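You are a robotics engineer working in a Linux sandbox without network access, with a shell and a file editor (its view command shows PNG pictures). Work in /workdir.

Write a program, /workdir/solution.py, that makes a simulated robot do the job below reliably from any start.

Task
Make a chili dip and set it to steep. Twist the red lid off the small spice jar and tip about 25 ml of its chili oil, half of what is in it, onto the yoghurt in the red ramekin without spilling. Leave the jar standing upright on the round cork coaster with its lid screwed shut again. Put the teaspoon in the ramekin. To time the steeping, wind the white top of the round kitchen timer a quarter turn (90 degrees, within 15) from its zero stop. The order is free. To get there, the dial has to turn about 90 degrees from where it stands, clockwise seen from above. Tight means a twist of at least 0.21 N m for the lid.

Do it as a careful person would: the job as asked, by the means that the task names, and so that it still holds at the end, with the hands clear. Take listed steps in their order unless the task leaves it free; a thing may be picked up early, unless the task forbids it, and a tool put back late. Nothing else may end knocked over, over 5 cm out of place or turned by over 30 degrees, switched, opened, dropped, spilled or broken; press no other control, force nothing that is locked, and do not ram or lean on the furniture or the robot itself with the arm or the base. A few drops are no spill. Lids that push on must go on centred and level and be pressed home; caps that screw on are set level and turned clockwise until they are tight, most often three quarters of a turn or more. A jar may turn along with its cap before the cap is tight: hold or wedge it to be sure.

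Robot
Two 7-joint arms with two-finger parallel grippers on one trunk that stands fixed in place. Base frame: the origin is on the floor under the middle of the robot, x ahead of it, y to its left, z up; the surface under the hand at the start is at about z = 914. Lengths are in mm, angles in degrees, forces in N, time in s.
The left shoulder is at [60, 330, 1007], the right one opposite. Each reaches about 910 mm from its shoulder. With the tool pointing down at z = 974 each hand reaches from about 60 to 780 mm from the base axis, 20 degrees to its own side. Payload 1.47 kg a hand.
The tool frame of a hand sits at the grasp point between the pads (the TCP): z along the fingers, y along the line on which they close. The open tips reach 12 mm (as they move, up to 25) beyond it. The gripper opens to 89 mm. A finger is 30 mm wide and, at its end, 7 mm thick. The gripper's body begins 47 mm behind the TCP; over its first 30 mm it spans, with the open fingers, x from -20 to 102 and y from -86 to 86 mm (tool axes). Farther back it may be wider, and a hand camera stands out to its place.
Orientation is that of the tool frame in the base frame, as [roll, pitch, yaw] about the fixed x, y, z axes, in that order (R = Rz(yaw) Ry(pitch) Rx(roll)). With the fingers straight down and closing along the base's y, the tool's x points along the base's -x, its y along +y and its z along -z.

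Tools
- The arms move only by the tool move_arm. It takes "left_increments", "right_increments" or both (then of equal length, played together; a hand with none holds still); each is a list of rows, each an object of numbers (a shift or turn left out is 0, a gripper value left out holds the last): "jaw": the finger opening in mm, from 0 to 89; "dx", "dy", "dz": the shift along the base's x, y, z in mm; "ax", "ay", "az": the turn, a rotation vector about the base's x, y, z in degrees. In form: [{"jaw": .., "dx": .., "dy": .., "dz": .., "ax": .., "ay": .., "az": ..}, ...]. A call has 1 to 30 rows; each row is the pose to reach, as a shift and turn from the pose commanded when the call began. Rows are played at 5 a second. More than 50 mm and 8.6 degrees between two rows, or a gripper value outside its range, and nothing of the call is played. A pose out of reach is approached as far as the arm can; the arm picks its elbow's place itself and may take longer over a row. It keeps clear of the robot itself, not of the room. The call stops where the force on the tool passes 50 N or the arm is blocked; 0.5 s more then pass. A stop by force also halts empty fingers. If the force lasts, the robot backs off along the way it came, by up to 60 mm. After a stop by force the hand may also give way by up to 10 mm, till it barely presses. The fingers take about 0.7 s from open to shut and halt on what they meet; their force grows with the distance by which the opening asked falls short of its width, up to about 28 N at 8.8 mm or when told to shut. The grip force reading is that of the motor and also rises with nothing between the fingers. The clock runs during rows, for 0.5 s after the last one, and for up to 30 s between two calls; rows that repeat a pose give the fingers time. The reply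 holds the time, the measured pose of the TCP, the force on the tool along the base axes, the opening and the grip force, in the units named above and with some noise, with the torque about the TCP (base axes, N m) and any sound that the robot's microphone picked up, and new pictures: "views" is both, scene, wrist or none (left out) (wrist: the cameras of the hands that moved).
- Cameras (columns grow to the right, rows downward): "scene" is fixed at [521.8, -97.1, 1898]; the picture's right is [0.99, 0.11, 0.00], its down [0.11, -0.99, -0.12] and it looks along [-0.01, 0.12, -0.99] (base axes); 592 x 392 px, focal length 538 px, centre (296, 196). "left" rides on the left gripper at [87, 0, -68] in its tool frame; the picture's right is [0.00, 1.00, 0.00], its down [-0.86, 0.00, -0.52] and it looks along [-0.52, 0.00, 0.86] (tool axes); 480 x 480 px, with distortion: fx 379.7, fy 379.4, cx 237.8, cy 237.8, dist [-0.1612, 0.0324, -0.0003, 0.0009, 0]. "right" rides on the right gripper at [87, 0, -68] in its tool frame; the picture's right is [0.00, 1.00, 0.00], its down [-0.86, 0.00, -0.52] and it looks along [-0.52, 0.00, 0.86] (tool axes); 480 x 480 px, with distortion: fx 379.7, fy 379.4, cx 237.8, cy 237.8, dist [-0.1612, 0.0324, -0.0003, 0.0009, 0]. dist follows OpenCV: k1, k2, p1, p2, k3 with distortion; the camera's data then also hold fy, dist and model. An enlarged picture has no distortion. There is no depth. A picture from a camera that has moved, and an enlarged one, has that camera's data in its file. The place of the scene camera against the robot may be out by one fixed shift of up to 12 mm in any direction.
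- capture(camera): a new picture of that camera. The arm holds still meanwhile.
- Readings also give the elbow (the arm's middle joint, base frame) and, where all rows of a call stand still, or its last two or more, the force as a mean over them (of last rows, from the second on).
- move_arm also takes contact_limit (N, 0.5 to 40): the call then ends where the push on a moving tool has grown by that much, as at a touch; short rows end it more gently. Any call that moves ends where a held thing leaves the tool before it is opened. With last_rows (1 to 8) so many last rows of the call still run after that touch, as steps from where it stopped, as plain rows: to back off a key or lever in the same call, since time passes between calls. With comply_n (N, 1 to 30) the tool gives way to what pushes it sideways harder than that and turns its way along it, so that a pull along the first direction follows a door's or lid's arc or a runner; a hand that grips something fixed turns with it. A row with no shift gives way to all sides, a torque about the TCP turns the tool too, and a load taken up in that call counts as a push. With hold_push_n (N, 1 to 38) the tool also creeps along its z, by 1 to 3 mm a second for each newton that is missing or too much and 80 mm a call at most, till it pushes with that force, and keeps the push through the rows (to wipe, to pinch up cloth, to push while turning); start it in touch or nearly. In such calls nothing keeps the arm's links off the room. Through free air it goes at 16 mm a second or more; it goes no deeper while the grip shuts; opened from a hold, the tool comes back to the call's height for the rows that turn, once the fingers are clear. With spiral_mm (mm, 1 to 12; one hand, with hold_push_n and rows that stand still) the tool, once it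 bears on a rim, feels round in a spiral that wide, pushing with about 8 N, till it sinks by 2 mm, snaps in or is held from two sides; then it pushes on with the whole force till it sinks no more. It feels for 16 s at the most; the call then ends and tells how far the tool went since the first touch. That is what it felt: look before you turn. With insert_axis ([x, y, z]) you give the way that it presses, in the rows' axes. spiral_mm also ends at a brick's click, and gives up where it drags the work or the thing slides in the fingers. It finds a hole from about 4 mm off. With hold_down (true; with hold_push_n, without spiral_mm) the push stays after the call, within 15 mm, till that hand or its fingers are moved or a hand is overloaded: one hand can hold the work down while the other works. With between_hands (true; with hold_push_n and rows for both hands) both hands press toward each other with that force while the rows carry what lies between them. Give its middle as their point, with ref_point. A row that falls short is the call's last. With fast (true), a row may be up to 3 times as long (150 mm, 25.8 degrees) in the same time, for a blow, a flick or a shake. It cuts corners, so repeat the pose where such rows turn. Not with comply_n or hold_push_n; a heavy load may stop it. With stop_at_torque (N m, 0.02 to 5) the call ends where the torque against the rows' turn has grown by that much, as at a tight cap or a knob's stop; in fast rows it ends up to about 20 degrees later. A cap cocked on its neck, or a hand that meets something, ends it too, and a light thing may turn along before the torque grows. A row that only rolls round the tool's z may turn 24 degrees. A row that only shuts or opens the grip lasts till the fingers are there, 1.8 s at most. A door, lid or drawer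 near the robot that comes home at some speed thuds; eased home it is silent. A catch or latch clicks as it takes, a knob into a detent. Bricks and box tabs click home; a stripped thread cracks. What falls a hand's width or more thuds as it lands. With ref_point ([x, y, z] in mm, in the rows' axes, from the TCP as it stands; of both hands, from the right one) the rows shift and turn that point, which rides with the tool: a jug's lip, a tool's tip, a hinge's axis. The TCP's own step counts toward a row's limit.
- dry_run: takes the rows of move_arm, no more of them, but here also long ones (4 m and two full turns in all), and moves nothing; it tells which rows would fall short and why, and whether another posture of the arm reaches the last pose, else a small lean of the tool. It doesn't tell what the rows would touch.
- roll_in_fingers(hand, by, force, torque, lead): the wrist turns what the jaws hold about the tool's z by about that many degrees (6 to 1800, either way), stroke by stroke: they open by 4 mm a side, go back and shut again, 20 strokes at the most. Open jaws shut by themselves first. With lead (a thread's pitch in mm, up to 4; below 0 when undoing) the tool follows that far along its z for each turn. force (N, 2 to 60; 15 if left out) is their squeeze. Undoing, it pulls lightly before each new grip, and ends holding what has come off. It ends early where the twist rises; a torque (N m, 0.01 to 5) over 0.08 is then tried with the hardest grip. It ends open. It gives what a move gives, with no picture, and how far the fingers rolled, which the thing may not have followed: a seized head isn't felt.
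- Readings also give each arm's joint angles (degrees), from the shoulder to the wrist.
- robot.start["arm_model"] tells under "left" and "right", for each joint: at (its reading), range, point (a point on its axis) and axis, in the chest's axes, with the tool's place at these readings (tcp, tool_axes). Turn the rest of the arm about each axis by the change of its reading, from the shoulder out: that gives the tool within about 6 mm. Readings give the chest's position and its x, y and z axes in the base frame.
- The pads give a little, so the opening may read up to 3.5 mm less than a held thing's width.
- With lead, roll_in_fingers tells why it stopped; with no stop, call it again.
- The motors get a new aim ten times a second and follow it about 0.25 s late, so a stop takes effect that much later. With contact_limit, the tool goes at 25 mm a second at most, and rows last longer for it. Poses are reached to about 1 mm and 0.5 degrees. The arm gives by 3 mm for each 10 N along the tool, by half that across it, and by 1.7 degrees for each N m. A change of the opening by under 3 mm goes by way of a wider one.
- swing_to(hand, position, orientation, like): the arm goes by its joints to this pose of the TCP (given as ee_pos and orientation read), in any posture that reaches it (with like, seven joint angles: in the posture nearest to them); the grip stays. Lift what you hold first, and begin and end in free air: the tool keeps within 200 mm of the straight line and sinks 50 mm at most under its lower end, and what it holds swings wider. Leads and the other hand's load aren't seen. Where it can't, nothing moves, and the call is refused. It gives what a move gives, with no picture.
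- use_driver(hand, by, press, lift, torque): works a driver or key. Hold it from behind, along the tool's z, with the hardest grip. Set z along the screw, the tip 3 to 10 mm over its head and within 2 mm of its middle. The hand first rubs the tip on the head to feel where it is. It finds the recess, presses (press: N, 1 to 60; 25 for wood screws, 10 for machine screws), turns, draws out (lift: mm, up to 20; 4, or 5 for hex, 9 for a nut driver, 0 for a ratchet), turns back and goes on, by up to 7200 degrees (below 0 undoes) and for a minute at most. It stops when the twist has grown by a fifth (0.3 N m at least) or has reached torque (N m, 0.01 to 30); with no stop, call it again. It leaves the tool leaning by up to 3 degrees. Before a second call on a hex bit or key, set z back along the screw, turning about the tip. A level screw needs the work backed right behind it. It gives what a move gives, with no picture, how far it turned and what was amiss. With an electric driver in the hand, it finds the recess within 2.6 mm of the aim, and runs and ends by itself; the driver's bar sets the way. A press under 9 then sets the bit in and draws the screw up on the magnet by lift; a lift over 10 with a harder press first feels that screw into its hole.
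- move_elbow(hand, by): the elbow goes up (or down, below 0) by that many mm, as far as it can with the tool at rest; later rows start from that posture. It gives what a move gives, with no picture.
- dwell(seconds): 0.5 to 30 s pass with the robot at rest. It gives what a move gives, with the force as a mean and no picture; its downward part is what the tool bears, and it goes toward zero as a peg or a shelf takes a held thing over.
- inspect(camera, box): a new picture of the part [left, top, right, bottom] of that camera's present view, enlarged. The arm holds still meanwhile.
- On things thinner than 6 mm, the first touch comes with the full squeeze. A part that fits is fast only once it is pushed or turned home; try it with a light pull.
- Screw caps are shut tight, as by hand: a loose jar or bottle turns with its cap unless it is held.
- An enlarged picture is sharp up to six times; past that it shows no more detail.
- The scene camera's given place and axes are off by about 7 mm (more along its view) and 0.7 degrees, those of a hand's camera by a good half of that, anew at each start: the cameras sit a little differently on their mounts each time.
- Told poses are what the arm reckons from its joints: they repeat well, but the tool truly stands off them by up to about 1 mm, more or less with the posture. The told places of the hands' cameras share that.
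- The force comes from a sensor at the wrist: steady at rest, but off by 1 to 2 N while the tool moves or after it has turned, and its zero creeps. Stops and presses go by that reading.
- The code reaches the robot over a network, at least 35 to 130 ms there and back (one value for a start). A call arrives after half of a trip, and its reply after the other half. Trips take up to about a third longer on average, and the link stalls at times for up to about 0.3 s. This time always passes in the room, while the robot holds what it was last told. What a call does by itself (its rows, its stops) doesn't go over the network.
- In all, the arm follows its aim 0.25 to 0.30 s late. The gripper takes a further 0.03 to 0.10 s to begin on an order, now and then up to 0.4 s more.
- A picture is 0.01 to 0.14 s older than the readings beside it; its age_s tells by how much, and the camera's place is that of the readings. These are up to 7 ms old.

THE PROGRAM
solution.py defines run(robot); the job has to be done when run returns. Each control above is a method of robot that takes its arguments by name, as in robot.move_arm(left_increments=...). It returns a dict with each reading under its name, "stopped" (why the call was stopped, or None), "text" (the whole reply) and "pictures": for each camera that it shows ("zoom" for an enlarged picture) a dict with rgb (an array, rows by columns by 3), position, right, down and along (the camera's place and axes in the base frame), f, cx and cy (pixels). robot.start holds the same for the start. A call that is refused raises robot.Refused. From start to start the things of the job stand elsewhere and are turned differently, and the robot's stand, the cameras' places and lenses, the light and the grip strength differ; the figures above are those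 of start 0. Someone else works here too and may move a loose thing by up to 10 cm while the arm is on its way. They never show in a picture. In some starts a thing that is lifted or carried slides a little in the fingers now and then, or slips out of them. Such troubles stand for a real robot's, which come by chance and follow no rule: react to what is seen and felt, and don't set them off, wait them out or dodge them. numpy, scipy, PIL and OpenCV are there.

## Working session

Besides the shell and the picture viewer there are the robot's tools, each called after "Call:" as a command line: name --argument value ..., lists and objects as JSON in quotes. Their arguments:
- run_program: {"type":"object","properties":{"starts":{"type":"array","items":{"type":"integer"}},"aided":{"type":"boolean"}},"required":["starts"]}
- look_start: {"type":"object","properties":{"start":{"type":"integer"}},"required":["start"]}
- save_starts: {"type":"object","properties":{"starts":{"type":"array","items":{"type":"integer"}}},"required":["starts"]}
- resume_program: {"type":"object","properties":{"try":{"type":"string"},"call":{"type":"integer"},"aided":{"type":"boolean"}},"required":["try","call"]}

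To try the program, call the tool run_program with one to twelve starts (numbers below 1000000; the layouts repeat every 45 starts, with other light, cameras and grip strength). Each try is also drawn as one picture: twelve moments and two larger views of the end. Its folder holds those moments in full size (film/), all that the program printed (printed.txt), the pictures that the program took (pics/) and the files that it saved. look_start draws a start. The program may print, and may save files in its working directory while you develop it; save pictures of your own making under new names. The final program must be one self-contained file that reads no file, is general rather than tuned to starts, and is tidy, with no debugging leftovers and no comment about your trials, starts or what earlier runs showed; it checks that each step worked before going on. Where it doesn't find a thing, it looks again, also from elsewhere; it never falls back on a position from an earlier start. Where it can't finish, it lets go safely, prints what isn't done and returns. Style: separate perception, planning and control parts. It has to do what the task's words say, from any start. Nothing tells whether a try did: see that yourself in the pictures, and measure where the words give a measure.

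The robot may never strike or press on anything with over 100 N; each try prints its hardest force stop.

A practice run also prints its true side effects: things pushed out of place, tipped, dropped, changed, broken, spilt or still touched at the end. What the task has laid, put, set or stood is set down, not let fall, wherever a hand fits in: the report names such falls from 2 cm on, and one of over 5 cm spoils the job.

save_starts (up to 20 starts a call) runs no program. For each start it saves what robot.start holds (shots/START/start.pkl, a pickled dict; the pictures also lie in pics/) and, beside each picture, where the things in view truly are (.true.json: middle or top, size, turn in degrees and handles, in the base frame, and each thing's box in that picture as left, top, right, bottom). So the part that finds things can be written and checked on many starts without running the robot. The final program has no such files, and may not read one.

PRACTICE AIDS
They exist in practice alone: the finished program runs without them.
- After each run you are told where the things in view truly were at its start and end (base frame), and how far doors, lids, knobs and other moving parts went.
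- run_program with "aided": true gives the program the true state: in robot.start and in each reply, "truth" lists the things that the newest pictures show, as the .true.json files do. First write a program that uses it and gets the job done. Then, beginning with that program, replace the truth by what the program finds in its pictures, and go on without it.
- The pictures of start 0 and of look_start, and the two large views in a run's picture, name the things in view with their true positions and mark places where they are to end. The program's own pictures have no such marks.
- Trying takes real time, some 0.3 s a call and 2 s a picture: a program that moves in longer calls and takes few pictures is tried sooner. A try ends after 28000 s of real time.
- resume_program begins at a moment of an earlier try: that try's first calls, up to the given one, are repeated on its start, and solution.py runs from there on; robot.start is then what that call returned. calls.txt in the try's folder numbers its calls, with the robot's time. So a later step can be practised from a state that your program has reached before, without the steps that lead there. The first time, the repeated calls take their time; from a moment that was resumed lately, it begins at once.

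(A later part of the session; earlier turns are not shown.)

Call:
run_program --starts '[1035,1038,1041,1043,1046,1053,1054,1055,1058,1059,1060,1061]'

```text
start 1035: the program ran to its end; ended at 429 s after 229 calls; force stops 0; side effects: none; picture: runs/036_start1035/film.png
truly, at the start (base frame, mm): spice jar middle [535.0, 111.0, 964.0], turned 9.0 degrees; ramekin middle [426.0, -172.0, 937.0], turned -26.0 degrees; coaster middle [408.0, 33.0, 917.0], turned -40.0 degrees; teaspoon middle [716.0, -131.0, 921.0], turned 71.0 degrees; dial middle [486.0, 193.0, 962.0], turned to 0.0 degrees (shut 0.0, open 355.0); lid middle [535.0, 111.0, 1008.0], turned 9.0 degrees; kitchen timer middle [486.0, 193.0, 931.0], turned -113.0 degrees; grass leaves middle [646.0, 358.0, 1092.0], turned to 1.4 degrees (shut -85.0, open 70.0); grass leaves middle [694.0, 327.0, 1073.0], turned to 0.3 degrees (shut -85.0, open 70.0)
truly, at the end (base frame, mm): spice jar middle [408.0, 34.0, 970.0], turned -7.0 degrees; ramekin middle [426.0, -172.0, 937.0], turned -25.0 degrees; coaster middle [408.0, 33.0, 917.0], turned -40.0 degrees; teaspoon middle [417.0, -204.0, 956.0], turned 75.0 degrees; dial middle [486.0, 192.0, 962.0], turned to 94.1 degrees (shut 0.0, open 355.0); grass leaves middle [646.0, 358.0, 1092.0], turned to 1.4 degrees (shut -85.0, open 70.0); kitchen timer middle [486.0, 192.0, 931.0], turned -113.0 degrees
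truly, parts that move: dial turns from 0 (shut) to 355 (open) degrees: 0 at the start, 0 to 95.4 on the way, 94.1 at the end; grass leaves turns from -85 (shut) to 70 (open) degrees: 1.4 at the start, 0 to 1.4 on the way, 1.4 at the end; grass leaves turns from -85 (shut) to 70 (open) degrees: 0.3 at the start, 0 to 0.3 on the way, 0.3 at the end; grass leaves turns from -85 (shut) to 70 (open) degrees: 1.4 at the start, 1.4 to 1.4 on the way, 1.4 at the end; grass leaves turns from -85 (shut) to 70 (open) degrees: 0.1 at the start, 0.1 to 0.2 on the way, 0.1 at the end; grass leaves turns from -85 (shut) to 70 (open) degrees: 0.8 at the start, 0.8 to 0.8 on the way, 0.8 at the end; grass leaves turns from -85 (shut) to 70 (open) degrees: 0 at the start, 0 to 0 on the way, 0 at the end; grass leaves turns from -85 (shut) to 70 (open) degrees: 0 at the start, 0 to 0 on the way, 0 at the end
About 25 ml of oil are on the yoghurt.
The lid is tight at 0.36 N m.
The dial is wound to 92 degrees.
The chili dip is steeping.

start 1038: the program ran to its end; ended at 1555 s after 879 calls; force stops 0; side effects: none; picture: runs/036_start1038/film.png
truly, at the start (base frame, mm): spice jar middle [368.0, 165.0, 964.0], turned -6.0 degrees; ramekin middle [325.0, 58.0, 937.0], turned 10.0 degrees; coaster middle [691.0, 110.0, 917.0], turned -107.0 degrees; teaspoon middle [366.0, -201.0, 921.0], turned 88.0 degrees; dial middle [518.0, 309.0, 962.0], turned to 0.0 degrees (shut 0.0, open 355.0); lid middle [368.0, 165.0, 1008.0], turned -6.0 degrees; grass leaves middle [596.0, 358.0, 1092.0], turned to 1.4 degrees (shut -85.0, open 70.0); grass leaves middle [598.0, 439.0, 1108.0], turned to 0.8 degrees (shut -85.0, open 70.0); grass leaves middle [621.0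, 431.0, 1154.0], turned to 0.8 degrees (shut -85.0, open 70.0); kitchen timer middle [518.0, 309.0, 931.0], turned 51.0 degrees; grass leaves middle [644.0, 327.0, 1073.0], turned to 0.3 degrees (shut -85.0, open 70.0); grass leaves middle [655.0, 400.0, 1160.0], turned to 0.0 degrees (shut -85.0, open 70.0); grass leaves middle [675.0, 370.0, 1157.0], turned to 0.0 degrees (shut -85.0, open 70.0); grass leaves middle [674.0, 464.0, 1125.0], turned to 0.0 degrees (shut -85.0, open 70.0)
truly, at the end (base frame, mm): spice jar middle [691.0, 109.0, 970.0], turned 68.0 degrees; ramekin middle [325.0, 58.0, 937.0], turned 10.0 degrees; coaster middle [691.0, 110.0, 917.0], turned -107.0 degrees; teaspoon middle [331.0, 32.0, 954.0], turned 105.0 degrees; dial middle [488.0, 295.0, 962.0], turned to 89.6 degrees (shut 0.0, open 355.0); grass leaves middle [593.0, 395.0, 1107.0], turned to 0.9 degrees (shut -85.0, open 70.0); grass leaves middle [616.0, 394.0, 1153.0], turned to 1.4 degrees (shut -85.0, open 70.0); grass leaves middle [619.0, 317.0, 1092.0], turned to 1.4 degrees (shut -85.0, open 70.0); kitchen timer middle [488.0, 295.0, 931.0], turned 48.0 degrees; grass leaves middle [660.0, 377.0, 1160.0], turned to 0.3 degrees (shut -85.0, open 70.0); grass leaves middle [641.0, 466.0, 1104.0], turned to 0.2 degrees (shut -85.0, open 70.0); grass leaves middle [655.0, 444.0, 1125.0], turned to 0.2 degrees (shut -85.0, open 70.0); grass leaves middle [689.0, 356.0, 1157.0], turned to 0.3 degrees (shut -85.0, open 70.0); grass leaves middle [697.0, 468.0, 1178.0], turned to 0.6 degrees (shut -85.0, open 70.0); measuring jug middle [600.0, -530.0, 986.0], turned 100.0 degrees
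truly, parts that move: dial turns from 0 (shut) to 355 (open) degrees: 0 at the start, 0 to 95.3 on the way, 89.6 at the end; grass leaves turns from -85 (shut) to 70 (open) degrees: 1.4 at the start, 0 to 9.3 on the way, 0.1 at the end; grass leaves turns from -85 (shut) to 70 (open) degrees: 0.8 at the start, 0.8 to 0.9 on the way, 0.9 at the end; grass leaves turns from -85 (shut) to 70 (open) degrees: 0.3 at the start, 0 to 4 on the way, 0.1 at the end; grass leaves turns from -85 (shut) to 70 (open) degrees: 0 at the start, 0 to 0 on the way, 0 at the end; grass leaves turns from -85 (shut) to 70 (open) degrees: 0.1 at the start, 0.1 to 0.2 on the way, 0.2 at the end; grass leaves turns from -85 (shut) to 70 (open) degrees: 0 at the start, 0 to 0.1 on the way, 0 at the end; grass leaves turns from -85 (shut) to 70 (open) degrees: 0.1 at the start, 0.1 to 0.1 on the way, 0.1 at the end
About 25 ml of oil are on the yoghurt.
The lid is tight at 0.31 N m.
Trouble: the teaspoon is not in the ramekin
Trouble: the teaspoon was not found
Trouble: the teaspoon was not found
Trouble: the teaspoon was not found
The dial is wound to 95 degrees.
The chili dip is steeping.

start 1041: the program ran to its end; ended at 437 s after 245 calls; force stops 0; side effects: none; picture: runs/036_start1041/film.png
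truly, at the start (base frame, mm): spice jar middle [571.0, 193.0, 964.0], turned 109.0 degrees; ramekin middle [437.0, -209.0, 937.0], turned 139.0 degrees; coaster middle [456.0, -24.0, 917.0], turned 179.0 degrees; teaspoon middle [607.0, -74.0, 921.0], turned -167.0 degrees; dial middle [401.0, 255.0, 962.0], turned to 0.0 degrees (shut 0.0, open 355.0); lid middle [571.0, 193.0, 1008.0], turned 109.0 degrees; kitchen timer middle [401.0, 255.0, 931.0], turned 29.0 degrees; grass leaves middle [596.0, 358.0, 1092.0], turned to 1.4 degrees (shut -85.0, open 70.0); grass leaves middle [644.0, 327.0, 1073.0], turned to 0.3 degrees (shut -85.0, open 70.0); grass leaves middle [621.0, 431.0, 1154.0], turned to 0.8 degrees (shut -85.0, open 70.0); grass leaves middle [655.0, 400.0, 1160.0], turned to 0.0 degrees (shut -85.0, open 70.0); grass leaves middle [598.0, 439.0, 1108.0], turned to 0.8 degrees (shut -85.0, open 70.0); grass leaves middle [675.0, 370.0, 1157.0], turned to 0.0 degrees (shut -85.0, open 70.0); grass leaves middle [730.0, 333.0, 1124.0], turned to 0.2 degrees (shut -85.0, open 70.0); grass leaves middle [717.0, 327.0, 1084.0], turned to 0.1 degrees (shut -85.0, open 70.0); grass leaves middle [734.0, 339.0, 1118.0], turned to 0.0 degrees (shut -85.0, open 70.0)
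truly, at the end (base frame, mm): spice jar middle [456.0, -24.0, 970.0], turned 67.0 degrees; ramekin middle [437.0, -209.0, 937.0], turned 139.0 degrees; coaster middle [456.0, -24.0, 917.0], turned 179.0 degrees; teaspoon middle [467.0, -218.0, 956.0], turned 166.0 degrees; dial middle [401.0, 254.0, 962.0], turned to 93.7 degrees (shut 0.0, open 355.0); grass leaves middle [598.0, 439.0, 1108.0], turned to 0.8 degrees (shut -85.0, open 70.0); grass leaves middle [596.0, 358.0, 1092.0], turned to 1.4 degrees (shut -85.0, open 70.0); grass leaves middle [621.0, 431.0, 1154.0], turned to 0.8 degrees (shut -85.0, open 70.0); kitchen timer middle [401.0, 254.0, 931.0], turned 28.0 degrees; grass leaves middle [655.0, 400.0, 1160.0], turned to 0.0 degrees (shut -85.0, open 70.0); grass leaves middle [675.0, 370.0, 1157.0], turned to 0.0 degrees (shut -85.0, open 70.0); grass leaves middle [644.0, 327.0, 1073.0], turned to 0.3 degrees (shut -85.0, open 70.0); measuring jug middle [600.0, -530.0, 986.0], turned 100.0 degrees
truly, parts that move: dial turns from 0 (shut) to 355 (open) degrees: 0 at the start, 0 to 95.5 on the way, 93.7 at the end; grass leaves turns from -85 (shut) to 70 (open) degrees: 1.4 at the start, 0 to 1.4 on the way, 0 at the end; grass leaves turns from -85 (shut) to 70 (open) degrees: 0.3 at the start, 0 to 0.3 on the way, 0.3 at the end; grass leaves turns from -85 (shut) to 70 (open) degrees: 0.8 at the start, 0.8 to 0.8 on the way, 0.8 at the end; grass leaves turns from -85 (shut) to 70 (open) degrees: 0.2 at the start, 0.1 to 0.2 on the way, 0.2 at the end; grass leaves turns from -85 (shut) to 70 (open) degrees: 0 at the start, 0 to 0 on the way, 0 at the end; grass leaves turns from -85 (shut) to 70 (open) degrees: 0 at the start, 0 to 0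 on the way, 0 at the end; grass leaves turns from -85 (shut) to 70 (open) degrees: 0.1 at the start, 0.1 to 0.1 on the way, 0.1 at the end
About 24 ml of oil are on the yoghurt.
The lid is tight at 0.28 N m.
The dial is wound to 93 degrees.
The chili dip is steeping.

start 1043: the program ran to its end; ended at 443 s after 243 calls; force stops 0; side effects: none; picture: runs/036_start1043/film.png
truly, at the start (base frame, mm): spice jar middle [429.0, -155.0, 964.0], turned 149.0 degrees; ramekin middle [567.0, -185.0, 937.0], turned 74.0 degrees; coaster middle [667.0, 107.0, 917.0], turned 76.0 degrees; teaspoon middle [676.0, -97.0, 921.0], turned 106.0 degrees; dial middle [467.0, 44.0, 962.0], turned to 0.0 degrees (shut 0.0, open 355.0); lid middle [429.0, -155.0, 1008.0], turned 149.0 degrees; kitchen timer middle [467.0, 44.0, 931.0], turned -167.0 degrees; grass leaves middle [646.0, 358.0, 1092.0], turned to 1.4 degrees (shut -85.0, open 70.0); grass leaves middle [694.0, 327.0, 1073.0], turned to 0.3 degrees (shut -85.0, open 70.0); grass leaves middle [648.0, 439.0, 1108.0], turned to 0.8 degrees (shut -85.0, open 70.0); grass leaves middle [671.0, 431.0, 1154.0], turned to 0.8 degrees (shut -85.0, open 70.0); grass leaves middle [725.0, 370.0, 1157.0], turned to 0.0 degrees (shut -85.0, open 70.0); grass leaves middle [705.0, 400.0, 1160.0], turned to 0.0 degrees (shut -85.0, open 70.0)
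truly, at the end (base frame, mm): spice jar middle [667.0, 108.0, 970.0], turned -157.0 degrees; ramekin middle [567.0, -185.0, 937.0], turned 74.0 degrees; coaster middle [667.0, 107.0, 917.0], turned 76.0 degrees; teaspoon middle [595.0, -187.0, 955.0], turned 178.0 degrees; dial middle [467.0, 44.0, 962.0], turned to 92.6 degrees (shut 0.0, open 355.0); grass leaves middle [648.0, 439.0, 1108.0], turned to 0.8 degrees (shut -85.0, open 70.0); grass leaves middle [646.0, 358.0, 1092.0], turned to 1.4 degrees (shut -85.0, open 70.0); grass leaves middle [671.0, 431.0, 1154.0], turned to 0.8 degrees (shut -85.0, open 70.0); grass leaves middle [705.0, 400.0, 1160.0], turned to 0.0 degrees (shut -85.0, open 70.0)
truly, parts that move: dial turns from 0 (shut) to 355 (open) degrees: 0 at the start, 0 to 96.4 on the way, 92.6 at the end; grass leaves turns from -85 (shut) to 70 (open) degrees: 1.4 at the start, 0 to 1.4 on the way, 0 at the end; grass leaves turns from -85 (shut) to 70 (open) degrees: 0.3 at the start, 0 to 0.3 on the way, 0 at the end; grass leaves turns from -85 (shut) to 70 (open) degrees: 0.8 at the start, 0.8 to 0.8 on the way, 0.8 at the end; grass leaves turns from -85 (shut) to 70 (open) degrees: 0.2 at the start, 0.1 to 0.2 on the way, 0.2 at the end; grass leaves turns from -85 (shut) to 70 (open) degrees: 0 at the start, 0 to 0.1 on the way, 0 at the end; grass leaves turns from -85 (shut) to 70 (open) degrees: 0 at the start, 0 to 0 on the way, 0 at the end; grass leaves turns from -85 (shut) to 70 (open) degrees: 0.1 at the start, 0.1 to 0.1 on the way, 0.1 at the end
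About 26 ml of oil are on the yoghurt.
The lid is tight at 0.32 N m.
The dial is wound to 94 degrees.
The chili dip is steeping.

start 1046: the program ran to its end; ended at 584 s after 326 calls; force stops 0; side effects: none; picture: runs/036_start1046/film.png
truly, at the start (base frame, mm): spice jar middle [465.0, -163.0, 964.0], turned 141.0 degrees; ramekin middle [405.0, -1.0, 937.0], turned 125.0 degrees; coaster middle [651.0, 8.0, 917.0], turned 58.0 degrees; teaspoon middle [595.0, -195.0, 921.0], turned 178.0 degrees; dial middle [504.0, 358.0, 962.0], turned to 0.0 degrees (shut 0.0, open 355.0); lid middle [465.0, -163.0, 1008.0], turned 141.0 degrees; succulent middle [650.0, -320.0, 966.0], turned 20.0 degrees
truly, at the end (base frame, mm): spice jar middle [650.0, 7.0, 970.0], turned 172.0 degrees; ramekin middle [405.0, -1.0, 937.0], turned 125.0 degrees; coaster middle [651.0, 8.0, 917.0], turned 58.0 degrees; teaspoon middle [432.0, 11.0, 955.0], turned -150.0 degrees; dial middle [472.0, 355.0, 962.0], turned to 85.8 degrees (shut 0.0, open 355.0); kitchen timer middle [472.0, 355.0, 931.0], turned -100.0 degrees; grass leaves middle [648.0, 439.0, 1108.0], turned to 0.8 degrees (shut -85.0, open 70.0); grass leaves middle [646.0, 358.0, 1092.0], turned to 1.4 degrees (shut -85.0, open 70.0); grass leaves middle [671.0, 431.0, 1154.0], turned to 0.8 degrees (shut -85.0, open 70.0); grass leaves middle [705.0, 400.0, 1160.0], turned to 0.0 degrees (shut -85.0, open 70.0)
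truly, parts that move: dial turns from 0 (shut) to 355 (open) degrees: 0 at the start, 0 to 95 on the way, 85.8 at the end; grass leaves turns from -85 (shut) to 70 (open) degrees: 0.8 at the start, 0.8 to 0.8 on the way, 0.8 at the end; grass leaves turns from -85 (shut) to 70 (open) degrees: 1.4 at the start, 0 to 1.4 on the way, 0 at the end; grass leaves turns from -85 (shut) to 70 (open) degrees: 0.3 at the start, 0 to 0.3 on the way, 0 at the end; grass leaves turns from -85 (shut) to 70 (open) degrees: 0.2 at the start, 0.1 to 0.2 on the way, 0.1 at the end; grass leaves turns from -85 (shut) to 70 (open) degrees: 0 at the start, 0 to 0 on the way, 0 at the end; grass leaves turns from -85 (shut) to 70 (open) degrees: 0 at the start, 0 to 0 on the way, 0 at the end; grass leaves turns from -85 (shut) to 70 (open) degrees: 0.1 at the start, 0.1 to 0.1 on the way, 0.1 at the end
About 27 ml of oil are on the yoghurt.
The lid is tight at 0.32 N m.
The dial is wound to 92 degrees.
Trouble: the timer is not where it was to be slid
The chili dip is steeping.

start 1053: the program ran to its end; ended at 485 s after 264 calls; force stops 0; side effects: none; picture: runs/036_start1053/film.png
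truly, at the start (base frame, mm): spice jar middle [428.0, -130.0, 964.0], turned -30.0 degrees; ramekin middle [349.0, 24.0, 937.0], turned -19.0 degrees; coaster middle [591.0, 115.0, 917.0], turned -18.0 degrees; teaspoon middle [510.0, -22.0, 921.0], turned 154.0 degrees; dial middle [512.0, 376.0, 962.0], turned to 0.0 degrees (shut 0.0, open 355.0); lid middle [428.0, -130.0, 1008.0], turned -30.0 degrees; grass leaves middle [596.0, 408.0, 1092.0], turned to 1.4 degrees (shut -85.0, open 70.0); grass leaves middle [644.0, 377.0, 1073.0], turned to 0.3 degrees (shut -85.0, open 70.0); kitchen timer middle [512.0, 376.0, 931.0], turned -116.0 degrees; grass leaves middle [655.0, 450.0, 1160.0], turned to 0.0 degrees (shut -85.0, open 70.0); grass leaves middle [621.0, 481.0, 1154.0], turned to 0.8 degrees (shut -85.0, open 70.0); grass leaves middle [598.0, 489.0, 1108.0], turned to 0.8 degrees (shut -85.0, open 70.0); grass leaves middle [717.0, 377.0, 1084.0], turned to 0.1 degrees (shut -85.0, open 70.0); grass leaves middle [730.0, 383.0, 1124.0], turned to 0.2 degrees (shut -85.0, open 70.0)
truly, at the end (base frame, mm): spice jar middle [591.0, 116.0, 970.0], turned 8.0 degrees; ramekin middle [349.0, 24.0, 937.0], turned -19.0 degrees; coaster middle [591.0, 115.0, 917.0], turned -18.0 degrees; teaspoon middle [381.0, 17.0, 956.0], turned 165.0 degrees; dial middle [482.0, 366.0, 962.0], turned to 90.2 degrees (shut 0.0, open 355.0); grass leaves middle [594.0, 408.0, 1088.0], turned to 3.2 degrees (shut -85.0, open 70.0); grass leaves middle [597.0, 490.0, 1107.0], turned to 1.1 degrees (shut -85.0, open 70.0); grass leaves middle [620.0, 481.0, 1154.0], turned to 1.1 degrees (shut -85.0, open 70.0); kitchen timer middle [482.0, 366.0, 931.0], turned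 -118.0 degrees; grass leaves middle [654.0, 450.0, 1160.0], turned to 0.2 degrees (shut -85.0, open 70.0); grass leaves middle [643.0, 377.0, 1073.0], turned to 0.6 degrees (shut -85.0, open 70.0); grass leaves middle [674.0, 420.0, 1157.0], turned to 0.2 degrees (shut -85.0, open 70.0); measuring jug middle [600.0, -480.0, 986.0], turned 100.0 degrees; grass leaves middle [674.0, 514.0, 1125.0], turned to 0.1 degrees (shut -85.0, open 70.0); grass leaves middle [668.0, 540.0, 1104.0], turned to 0.1 degrees (shut -85.0, open 70.0)
truly, parts that move: dial turns from 0 (shut) to 355 (open) degrees: 0 at the start, 0 to 95.3 on the way, 90.2 at the end; grass leaves turns from -85 (shut) to 70 (open) degrees: 1.4 at the start, 0 to 4.2 on the way, 0.1 at the end; grass leaves turns from -85 (shut) to 70 (open) degrees: 0.3 at the start, 0 to 0.5 on the way, 0.5 at the end; grass leaves turns from -85 (shut) to 70 (open) degrees: 0.8 at the start, 0.8 to 1.1 on the way, 1.1 at the end; grass leaves turns from -85 (shut) to 70 (open) degrees: 0.1 at the start, 0.1 to 0.4 on the way, 0.4 at the end; grass leaves turns from -85 (shut) to 70 (open) degrees: 0 at the start, 0 to 0.1 on the way, 0.1 at the end; grass leaves turns from -85 (shut) to 70 (open) degrees: 0 at the start, 0 to 0 on the way, 0 at the end; grass leaves turns from -85 (shut) to 70 (open) degrees: 0 at the start, 0 to 0.1 on the way, 0.1 at the end
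About 24 ml of oil are on the yoghurt.
The lid is tight at 0.30 N m.
The dial is wound to 93 degrees.
The chili dip is steeping.

start 1054: the program ran to its end; ended at 431 s after 245 calls; force stops 0; side effects: none; picture: runs/036_start1054/film.png
truly, at the start (base frame, mm): spice jar middle [399.0, 112.0, 964.0], turned 82.0 degrees; ramekin middle [430.0, -209.0, 937.0], turned -17.0 degrees; coaster middle [559.0, -6.0, 917.0], turned -162.0 degrees; teaspoon middle [624.0, 118.0, 921.0], turned 170.0 degrees; dial middle [438.0, 238.0, 962.0], turned to 0.0 degrees (shut 0.0, open 355.0); lid middle [399.0, 112.0, 1008.0], turned 82.0 degrees; kitchen timer middle [438.0, 238.0, 931.0], turned 173.0 degrees; grass leaves middle [646.0, 358.0, 1092.0], turned to 1.4 degrees (shut -85.0, open 70.0); grass leaves middle [694.0, 327.0, 1073.0], turned to 0.3 degrees (shut -85.0, open 70.0); grass leaves middle [671.0, 431.0, 1154.0], turned to 0.8 degrees (shut -85.0, open 70.0); grass leaves middle [648.0, 439.0, 1108.0], turned to 0.8 degrees (shut -85.0, open 70.0); grass leaves middle [705.0, 400.0, 1160.0], turned to 0.0 degrees (shut -85.0, open 70.0); grass leaves middle [725.0, 370.0, 1157.0], turned to 0.0 degrees (shut -85.0, open 70.0)
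truly, at the end (base frame, mm): spice jar middle [560.0, -6.0, 970.0], turned 86.0 degrees; ramekin middle [430.0, -209.0, 937.0], turned -17.0 degrees; coaster middle [559.0, -6.0, 917.0], turned -162.0 degrees; teaspoon middle [449.0, -227.0, 954.0], turned 138.0 degrees; dial middle [438.0, 238.0, 962.0], turned to 90.9 degrees (shut 0.0, open 355.0); kitchen timer middle [438.0, 238.0, 931.0], turned 171.0 degrees; grass leaves middle [648.0, 439.0, 1108.0], turned to 0.8 degrees (shut -85.0, open 70.0); grass leaves middle [646.0, 358.0, 1092.0], turned to 1.4 degrees (shut -85.0, open 70.0); grass leaves middle [671.0, 431.0, 1154.0], turned to 0.8 degrees (shut -85.0, open 70.0); grass leaves middle [705.0, 400.0, 1160.0], turned to 0.0 degrees (shut -85.0, open 70.0)
truly, parts that move: dial turns from 0 (shut) to 355 (open) degrees: 0 at the start, 0 to 94.4 on the way, 90.9 at the end; grass leaves turns from -85 (shut) to 70 (open) degrees: 1.4 at the start, 0 to 1.4 on the way, 0 at the end; grass leaves turns from -85 (shut) to 70 (open) degrees: 0.3 at the start, 0 to 0.3 on the way, 0 at the end; grass leaves turns from -85 (shut) to 70 (open) degrees: 0.8 at the start, 0.8 to 0.8 on the way, 0.8 at the end; grass leaves turns from -85 (shut) to 70 (open) degrees: 0.2 at the start, 0.1 to 0.2 on the way, 0.2 at the end; grass leaves turns from -85 (shut) to 70 (open) degrees: 0 at the start, 0 to 0.1 on the way, 0 at the end; grass leaves turns from -85 (shut) to 70 (open) degrees: 0 at the start, 0 to 0 on the way, 0 at the end; grass leaves turns from -85 (shut) to 70 (open) degrees: 0.1 at the start, 0.1 to 0.1 on the way, 0.1 at the end
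About 26 ml of oil are on the yoghurt.
The lid is tight at 0.32 N m.
The dial is wound to 88 degrees.
The chili dip is steeping.

start 1055: the program ran to its end; ended at 390 s after 213 calls; force stops 0; side effects: none; picture: runs/036_start1055/film.png
truly, at the start (base frame, mm): spice jar middle [320.0, 165.0, 964.0], turned -51.0 degrees; ramekin middle [381.0, -36.0, 937.0], turned 146.0 degrees; coaster middle [786.0, 119.0, 917.0], turned 4.0 degrees; teaspoon middle [697.0, -152.0, 921.0], turned 86.0 degrees; dial middle [442.0, 297.0, 962.0], turned to 0.0 degrees (shut 0.0, open 355.0); lid middle [320.0, 165.0, 1008.0], turned -51.0 degrees; kitchen timer middle [442.0, 297.0, 931.0], turned -30.0 degrees; grass leaves middle [646.0, 358.0, 1092.0], turned to 1.4 degrees (shut -85.0, open 70.0); grass leaves middle [648.0, 439.0, 1108.0], turned to 0.8 degrees (shut -85.0, open 70.0); grass leaves middle [671.0, 431.0, 1154.0], turned to 0.8 degrees (shut -85.0, open 70.0); grass leaves middle [694.0, 327.0, 1073.0], turned to 0.3 degrees (shut -85.0, open 70.0); grass leaves middle [705.0, 400.0, 1160.0], turned to 0.0 degrees (shut -85.0, open 70.0); succulent middle [650.0, -320.0, 966.0], turned 20.0 degrees
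truly, at the end (base frame, mm): spice jar middle [786.0, 118.0, 970.0], turned 52.0 degrees; ramekin middle [381.0, -36.0, 937.0], turned 146.0 degrees; coaster middle [786.0, 119.0, 917.0], turned 4.0 degrees; teaspoon middle [399.0, -64.0, 956.0], turned 120.0 degrees; dial middle [445.0, 297.0, 962.0], turned to 96.3 degrees (shut 0.0, open 355.0); kitchen timer middle [445.0, 297.0, 931.0], turned -30.0 degrees; grass leaves middle [648.0, 439.0, 1108.0], turned to 0.8 degrees (shut -85.0, open 70.0); grass leaves middle [646.0, 358.0, 1092.0], turned to 1.4 degrees (shut -85.0, open 70.0); grass leaves middle [671.0, 431.0, 1154.0], turned to 0.8 degrees (shut -85.0, open 70.0); grass leaves middle [705.0, 400.0, 1160.0], turned to 0.0 degrees (shut -85.0, open 70.0)
truly, parts that move: dial turns from 0 (shut) to 355 (open) degrees: 0 at the start, 0 to 97.5 on the way, 96.3 at the end; grass leaves turns from -85 (shut) to 70 (open) degrees: 1.4 at the start, 0 to 1.4 on the way, 0 at the end; grass leaves turns from -85 (shut) to 70 (open) degrees: 0.8 at the start, 0.8 to 0.8 on the way, 0.8 at the end; grass leaves turns from -85 (shut) to 70 (open) degrees: 0.3 at the start, 0 to 0.3 on the way, 0.3 at the end; grass leaves turns from -85 (shut) to 70 (open) degrees: 0.2 at the start, 0.1 to 0.2 on the way, 0.2 at the end; grass leaves turns from -85 (shut) to 70 (open) degrees: 0 at the start, 0 to 0.1 on the way, 0 at the end; grass leaves turns from -85 (shut) to 70 (open) degrees: 0 at the start, 0 to 0.1 on the way, 0 at the end; grass leaves turns from -85 (shut) to 70 (open) degrees: 0 at the start, 0 to 0 on the way, 0 at the end
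About 24 ml of oil are on the yoghurt.
The lid is tight at 0.32 N m.
The dial is wound to 97 degrees.
The chili dip is steeping.

start 1058: the program ran to its end; ended at 1471 s after 779 calls; force stops 0; side effects: none; picture: runs/036_start1058/film.png
truly, at the start (base frame, mm): spice jar middle [495.0, -9.0, 964.0], turned 134.0 degrees; ramekin middle [418.0, -209.0, 937.0], turned 84.0 degrees; coaster middle [628.0, 169.0, 917.0], turned 32.0 degrees; teaspoon middle [594.0, -100.0, 921.0], turned 120.0 degrees; dial middle [325.0, 11.0, 962.0], turned to 0.0 degrees (shut 0.0, open 355.0); lid middle [495.0, -9.0, 1008.0], turned 134.0 degrees; kitchen timer middle [325.0, 11.0, 931.0], turned 153.0 degrees; grass leaves middle [596.0, 358.0, 1092.0], turned to 1.4 degrees (shut -85.0, open 70.0); grass leaves middle [644.0, 327.0, 1073.0], turned to 0.3 degrees (shut -85.0, open 70.0); succulent middle [600.0, -320.0, 966.0], turned 20.0 degrees; grass leaves middle [675.0, 370.0, 1157.0], turned to 0.0 degrees (shut -85.0, open 70.0); grass leaves middle [655.0, 400.0, 1160.0], turned to 0.0 degrees (shut -85.0, open 70.0); grass leaves middle [621.0, 431.0, 1154.0], turned to 0.8 degrees (shut -85.0, open 70.0); grass leaves middle [598.0, 439.0, 1108.0], turned to 0.8 degrees (shut -85.0, open 70.0); grass leaves middle [717.0, 327.0, 1084.0], turned to 0.1 degrees (shut -85.0, open 70.0); grass leaves middle [730.0, 333.0, 1124.0], turned to 0.2 degrees (shut -85.0, open 70.0)
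truly, at the end (base frame, mm): spice jar middle [629.0, 166.0, 970.0], turned -24.0 degrees; ramekin middle [418.0, -209.0, 937.0], turned 84.0 degrees; coaster middle [628.0, 169.0, 917.0], turned 32.0 degrees; teaspoon middle [435.0, -237.0, 956.0], turned 121.0 degrees; dial middle [326.0, 10.0, 962.0], turned to 91.4 degrees (shut 0.0, open 355.0); grass leaves middle [600.0, 447.0, 1106.0], turned to 1.7 degrees (shut -85.0, open 70.0); grass leaves middle [596.0, 366.0, 1089.0], turned to 3.0 degrees (shut -85.0, open 70.0); grass leaves middle [622.0, 438.0, 1153.0], turned to 1.7 degrees (shut -85.0, open 70.0); grass leaves middle [675.0, 375.0, 1156.0], turned to 0.6 degrees (shut -85.0, open 70.0); grass leaves middle [644.0, 333.0, 1073.0], turned to 0.3 degrees (shut -85.0, open 70.0); measuring jug middle [600.0, -530.0, 986.0], turned 100.0 degrees
truly, parts that move: dial turns from 0 (shut) to 355 (open) degrees: 0 at the start, 0 to 95.1 on the way, 91.4 at the end; grass leaves turns from -85 (shut) to 70 (open) degrees: 1.4 at the start, 0 to 4 on the way, 3.9 at the end; grass leaves turns from -85 (shut) to 70 (open) degrees: 0.3 at the start, 0 to 0.4 on the way, 0.1 at the end; grass leaves turns from -85 (shut) to 70 (open) degrees: 0.8 at the start, 0.8 to 0.9 on the way, 0.9 at the end; grass leaves turns from -85 (shut) to 70 (open) degrees: 0.1 at the start, 0.1 to 0.2 on the way, 0.2 at the end; grass leaves turns from -85 (shut) to 70 (open) degrees: 0 at the start, 0 to 0 on the way, 0 at the end; grass leaves turns from -85 (shut) to 70 (open) degrees: 0.1 at the start, 0.1 to 0.1 on the way, 0.1 at the end; grass leaves turns from -85 (shut) to 70 (open) degrees: 0 at the start, 0 to 0 on the way, 0 at the end
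Trouble: the jar slipped out of the left hand
Trouble: the lid slipped out of the left hand
About 26 ml of oil are on the yoghurt.
The lid is tight at 0.30 N m.
Trouble: the teaspoon is not in the ramekin
Trouble: the teaspoon was not found
Trouble: the teaspoon was not found
The dial is wound to 92 degrees.
The chili dip is steeping.

start 1059: the program ran to its end; ended at 414 s after 227 calls; force stops 0; side effects: none; picture: runs/036_start1059/film.png
truly, at the start (base frame, mm): spice jar middle [657.0, 135.0, 964.0], turned 120.0 degrees; ramekin middle [423.0, -168.0, 937.0], turned -163.0 degrees; coaster middle [644.0, -28.0, 917.0], turned 169.0 degrees; teaspoon middle [434.0, -21.0, 921.0], turned 136.0 degrees; dial middle [317.0, 80.0, 962.0], turned to 0.0 degrees (shut 0.0, open 355.0); kitchen timer middle [317.0, 80.0, 931.0], turned 76.0 degrees; grass leaves middle [596.0, 308.0, 1092.0], turned to 1.4 degrees (shut -85.0, open 70.0); grass leaves middle [644.0, 277.0, 1073.0], turned to 0.3 degrees (shut -85.0, open 70.0); grass leaves middle [621.0, 381.0, 1154.0], turned to 0.8 degrees (shut -85.0, open 70.0); grass leaves middle [598.0, 389.0, 1108.0], turned to 0.8 degrees (shut -85.0, open 70.0); grass leaves middle [655.0, 350.0, 1160.0], turned to 0.0 degrees (shut -85.0, open 70.0); lid middle [657.0, 135.0, 1008.0], turned 120.0 degrees; grass leaves middle [675.0, 320.0, 1157.0], turned to 0.0 degrees (shut -85.0, open 70.0); grass leaves middle [717.0, 277.0, 1084.0], turned to 0.1 degrees (shut -85.0, open 70.0); grass leaves middle [730.0, 283.0, 1124.0], turned to 0.2 degrees (shut -85.0, open 70.0); grass leaves middle [734.0, 289.0, 1118.0], turned to 0.0 degrees (shut -85.0, open 70.0)
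truly, at the end (base frame, mm): spice jar middle [644.0, -28.0, 970.0], turned 126.0 degrees; ramekin middle [423.0, -168.0, 937.0], turned -163.0 degrees; coaster middle [644.0, -28.0, 917.0], turned 169.0 degrees; teaspoon middle [441.0, -200.0, 957.0], turned 119.0 degrees; dial middle [317.0, 80.0, 962.0], turned to 93.3 degrees (shut 0.0, open 355.0); grass leaves middle [598.0, 389.0, 1108.0], turned to 0.8 degrees (shut -85.0, open 70.0); grass leaves middle [621.0, 381.0, 1154.0], turned to 0.8 degrees (shut -85.0, open 70.0); grass leaves middle [596.0, 308.0, 1092.0], turned to 1.4 degrees (shut -85.0, open 70.0); grass leaves middle [655.0, 350.0, 1160.0], turned to 0.0 degrees (shut -85.0, open 70.0); grass leaves middle [674.0, 414.0, 1125.0], turned to 0.0 degrees (shut -85.0, open 70.0); grass leaves middle [675.0, 320.0, 1157.0], turned to 0.0 degrees (shut -85.0, open 70.0); grass leaves middle [668.0, 440.0, 1105.0], turned to 0.0 degrees (shut -85.0, open 70.0); grass leaves middle [644.0, 277.0, 1073.0], turned to 0.3 degrees (shut -85.0, open 70.0); succulent middle [600.0, -370.0, 966.0], turned 20.0 degrees
truly, parts that move: dial turns from 0 (shut) to 355 (open) degrees: 0 at the start, 0 to 96.1 on the way, 93.3 at the end; grass leaves turns from -85 (shut) to 70 (open) degrees: 1.4 at the start, 0 to 1.4 on the way, 0 at the end; grass leaves turns from -85 (shut) to 70 (open) degrees: 0.3 at the start, 0 to 0.3 on the way, 0.3 at the end; grass leaves turns from -85 (shut) to 70 (open) degrees: 0.8 at the start, 0.8 to 0.8 on the way, 0.8 at the end; grass leaves turns from -85 (shut) to 70 (open) degrees: 0.1 at the start, 0.1 to 0.2 on the way, 0.2 at the end; grass leaves turns from -85 (shut) to 70 (open) degrees: 0 at the start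, 0 to 0.1 on the way, 0.1 at the end; grass leaves turns from -85 (shut) to 70 (open) degrees: 0 at the start, 0 to 0 on the way, 0 at the end; grass leaves turns from -85 (shut) to 70 (open) degrees: 0.1 at the start, 0.1 to 0.1 on the way, 0.1 at the end
About 23 ml of oil are on the yoghurt.
The lid is tight at 0.32 N m.
The dial is wound to 92 degrees.
The chili dip is steeping.

start 1060: the program ran to its end; ended at 539 s after 299 calls; force stops 0; side effects: none; picture: runs/036_start1060/film.png
truly, at the start (base frame, mm): spice jar middle [495.0, -187.0, 964.0], turned 20.0 degrees; ramekin middle [334.0, -160.0, 937.0], turned -174.0 degrees; coaster middle [569.0, 24.0, 917.0], turned 20.0 degrees; teaspoon middle [596.0, -127.0, 921.0], turned 81.0 degrees; dial middle [623.0, 173.0, 962.0], turned to 0.0 degrees (shut 0.0, open 355.0); lid middle [495.0, -187.0, 1008.0], turned 20.0 degrees; grass leaves middle [596.0, 308.0, 1092.0], turned to 1.4 degrees (shut -85.0, open 70.0); succulent middle [600.0, -370.0, 966.0], turned 20.0 degrees; grass leaves middle [644.0, 277.0, 1073.0], turned to 0.3 degrees (shut -85.0, open 70.0)
truly, at the end (base frame, mm): spice jar middle [570.0, 23.0, 970.0], turned 13.0 degrees; ramekin middle [334.0, -160.0, 937.0], turned -174.0 degrees; coaster middle [569.0, 24.0, 917.0], turned 20.0 degrees; teaspoon middle [333.0, -192.0, 956.0], turned 90.0 degrees; dial middle [615.0, 143.0, 962.0], turned to 88.9 degrees (shut 0.0, open 355.0); grass leaves middle [598.0, 391.0, 1107.0], turned to 0.9 degrees (shut -85.0, open 70.0); grass leaves middle [621.0, 382.0, 1154.0], turned to 0.8 degrees (shut -85.0, open 70.0); grass leaves middle [594.0, 309.0, 1088.0], turned to 3.2 degrees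 (shut -85.0, open 70.0); grass leaves middle [655.0, 350.0, 1160.0], turned to 0.1 degrees (shut -85.0, open 70.0); grass leaves middle [674.0, 321.0, 1157.0], turned to 0.1 degrees (shut -85.0, open 70.0); grass leaves middle [674.0, 415.0, 1125.0], turned to 0.0 degrees (shut -85.0, open 70.0); grass leaves middle [669.0, 440.0, 1105.0], turned to 0.0 degrees (shut -85.0, open 70.0); grass leaves middle [643.0, 277.0, 1073.0], turned to 0.4 degrees (shut -85.0, open 70.0); succulent middle [600.0, -370.0, 966.0], turned 20.0 degrees
truly, parts that move: dial turns from 0 (shut) to 355 (open) degrees: 0 at the start, 0 to 95.8 on the way, 88.9 at the end; grass leaves turns from -85 (shut) to 70 (open) degrees: 1.4 at the start, 0 to 4.7 on the way, 0.1 at the end; grass leaves turns from -85 (shut) to 70 (open) degrees: 0.3 at the start, 0 to 0.3 on the way, 0 at the end; grass leaves turns from -85 (shut) to 70 (open) degrees: 0.8 at the start, 0.8 to 0.9 on the way, 0.8 at the end; grass leaves turns from -85 (shut) to 70 (open) degrees: 0 at the start, 0 to 0 on the way, 0 at the end; grass leaves turns from -85 (shut) to 70 (open) degrees: 0.1 at the start, 0.1 to 0.2 on the way, 0.2 at the end; grass leaves turns from -85 (shut) to 70 (open) degrees: 0 at the start, 0 to 0.1 on the way, 0.1 at the end; grass leaves turns from -85 (shut) to 70 (open) degrees: 0.1 at the start, 0.1 to 0.1 on the way, 0.1 at the end
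About 26 ml of oil are on the yoghurt.
The lid is tight at 0.32 N m.
The dial is wound to 91 degrees.
The chili dip is steeping.

start 1061: the program ran to its end; ended at 836 s after 450 calls; force stops 0; side effects: none; picture: runs/036_start1061/film.png
truly, at the start (base frame, mm): spice jar middle [274.0, 222.0, 964.0], turned 53.0 degrees; ramekin middle [448.0, -20.0, 937.0], turned 144.0 degrees; coaster middle [588.0, 260.0, 917.0], turned 25.0 degrees; teaspoon middle [659.0, -45.0, 921.0], turned 62.0 degrees; dial middle [294.0, 15.0, 962.0], turned to 0.0 degrees (shut 0.0, open 355.0); lid middle [274.0, 222.0, 1008.0], turned 53.0 degrees; grass leaves middle [596.0, 408.0, 1092.0], turned to 1.4 degrees (shut -85.0, open 70.0); kitchen timer middle [294.0, 15.0, 931.0], turned 19.0 degrees; succulent middle [600.0, -270.0, 966.0], turned 20.0 degrees; measuring jug middle [600.0, -480.0, 986.0], turned 100.0 degrees; grass leaves middle [644.0, 377.0, 1073.0], turned to 0.3 degrees (shut -85.0, open 70.0); grass leaves middle [598.0, 489.0, 1108.0], turned to 0.8 degrees (shut -85.0, open 70.0); grass leaves middle [621.0, 481.0, 1154.0], turned to 0.8 degrees (shut -85.0, open 70.0); grass leaves middle [655.0, 450.0, 1160.0], turned to 0.0 degrees (shut -85.0, open 70.0); grass leaves middle [675.0, 420.0, 1157.0], turned to 0.0 degrees (shut -85.0, open 70.0)
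truly, at the end (base frame, mm): spice jar middle [589.0, 258.0, 970.0], turned 67.0 degrees; ramekin middle [448.0, -20.0, 937.0], turned 144.0 degrees; coaster middle [588.0, 260.0, 917.0], turned 25.0 degrees; teaspoon middle [467.0, -52.0, 958.0], turned 118.0 degrees; dial middle [295.0, 14.0, 962.0], turned to 93.2 degrees (shut 0.0, open 355.0); grass leaves middle [596.0, 408.0, 1092.0], turned to 1.4 degrees (shut -85.0, open 70.0); grass leaves middle [598.0, 489.0, 1108.0], turned to 0.8 degrees (shut -85.0, open 70.0); grass leaves middle [621.0, 481.0, 1154.0], turned to 0.8 degrees (shut -85.0, open 70.0); grass leaves middle [655.0, 450.0, 1160.0], turned to 0.0 degrees (shut -85.0, open 70.0); grass leaves middle [644.0, 377.0, 1073.0], turned to 0.3 degrees (shut -85.0, open 70.0); grass leaves middle [675.0, 420.0, 1157.0], turned to 0.0 degrees (shut -85.0, open 70.0); lid middle [589.0, 258.0, 1015.0], turned 180.0 degrees; measuring jug middle [600.0, -480.0, 986.0], turned 100.0 degrees; grass leaves middle [674.0, 514.0, 1125.0], turned to 0.0 degrees (shut -85.0, open 70.0); grass leaves middle [668.0, 540.0, 1105.0], turned to 0.0 degrees (shut -85.0, open 70.0)
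truly, parts that move: dial turns from 0 (shut) to 355 (open) degrees: 0 at the start, 0 to 95.1 on the way, 93.2 at the end; grass leaves turns from -85 (shut) to 70 (open) degrees: 1.4 at the start, 0 to 1.4 on the way, 0 at the end; grass leaves turns from -85 (shut) to 70 (open) degrees: 0.3 at the start, 0 to 0.3 on the way, 0 at the end; grass leaves turns from -85 (shut) to 70 (open) degrees: 0.8 at the start, 0.8 to 0.8 on the way, 0.8 at the end; grass leaves turns from -85 (shut) to 70 (open) degrees: 0 at the start, 0 to 0 on the way, 0 at the end; grass leaves turns from -85 (shut) to 70 (open) degrees: 0.2 at the start, 0.1 to 0.2 on the way, 0.1 at the end; grass leaves turns from -85 (shut) to 70 (open) degrees: 0 at the start, 0 to 0.1 on the way, 0.1 at the end; grass leaves turns from -85 (shut) to 70 (open) degrees: 0.1 at the start, 0.1 to 0.1 on the way, 0.1 at the end
Trouble: the jar slipped out of the left hand
Trouble: the jar slipped out of the left hand
Trouble: the lid slipped out of the left hand
About 25 ml of oil are on the yoghurt.
The lid is tight at 0.30 N m.
The dial is wound to 94 degrees.
The chili dip is steeping.
```

```bash
cd /workdir; ls runs/036_start1038 runs/036_start1038/film; ls runs/036_start1038/pics | wc -l; sed -n 165,215p runs/036_start1038/calls.txt | cut -c1-160
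```

```text
runs/036_start1038:
calls.txt
film
film.png
pics
printed.txt
solution.py

runs/036_start1038/film:
00_0s.png
01_59s.png
02_97s.png
03_153s.png
04_255s.png
05_354s.png
06_548s.png
07_719s.png
08_891s.png
09_1104s.png
10_1295s.png
11_1555s.png
428
165 310.9 s capture
166 312.5 s move_arm
167 316.9 s move_arm
168 318.0 s dwell
169 318.1 s capture
170 320.0 s move_arm
171 323.5 s move_arm
172 324.3 s move_arm
173 325.9 s move_arm
174 326.0 s dry_run
175 331.1 s move_arm
176 332.1 s dwell
177 332.2 s capture
178 335.6 s move_arm
179 336.7 s dwell
180 336.8 s capture
181 337.0 s dry_run
182 340.5 s move_arm
183 341.6 s dwell
184 341.6 s capture
185 345.3 s move_arm
186 346.3 s dwell
187 346.4 s capture
188 352.6 s move_arm
189 353.8 s move_arm
190 355.4 s move_arm
191 356.8 s move_arm
192 357.6 s move_arm
193 357.8 s dry_run
194 363.0 s move_arm
195 364.1 s dwell
196 364.1 s capture
197 367.6 s move_arm
198 368.4 s move_arm
199 369.2 s move_arm
200 370.0 s move_arm
201 370.2 s dry_run
202 373.4 s move_arm
203 374.4 s dwell
204 374.5 s capture
205 377.9 s move_arm
206 378.0 s dry_run
207 384.6 s move_arm
208 385.8 s move_arm
209 386.9 s dwell
210 386.9 s capture
211 387.4 s dry_run
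212 389.2 s move_arm
213 390.3 s dwell
214 390.3 s capture
215 390.7 s dry_run
```

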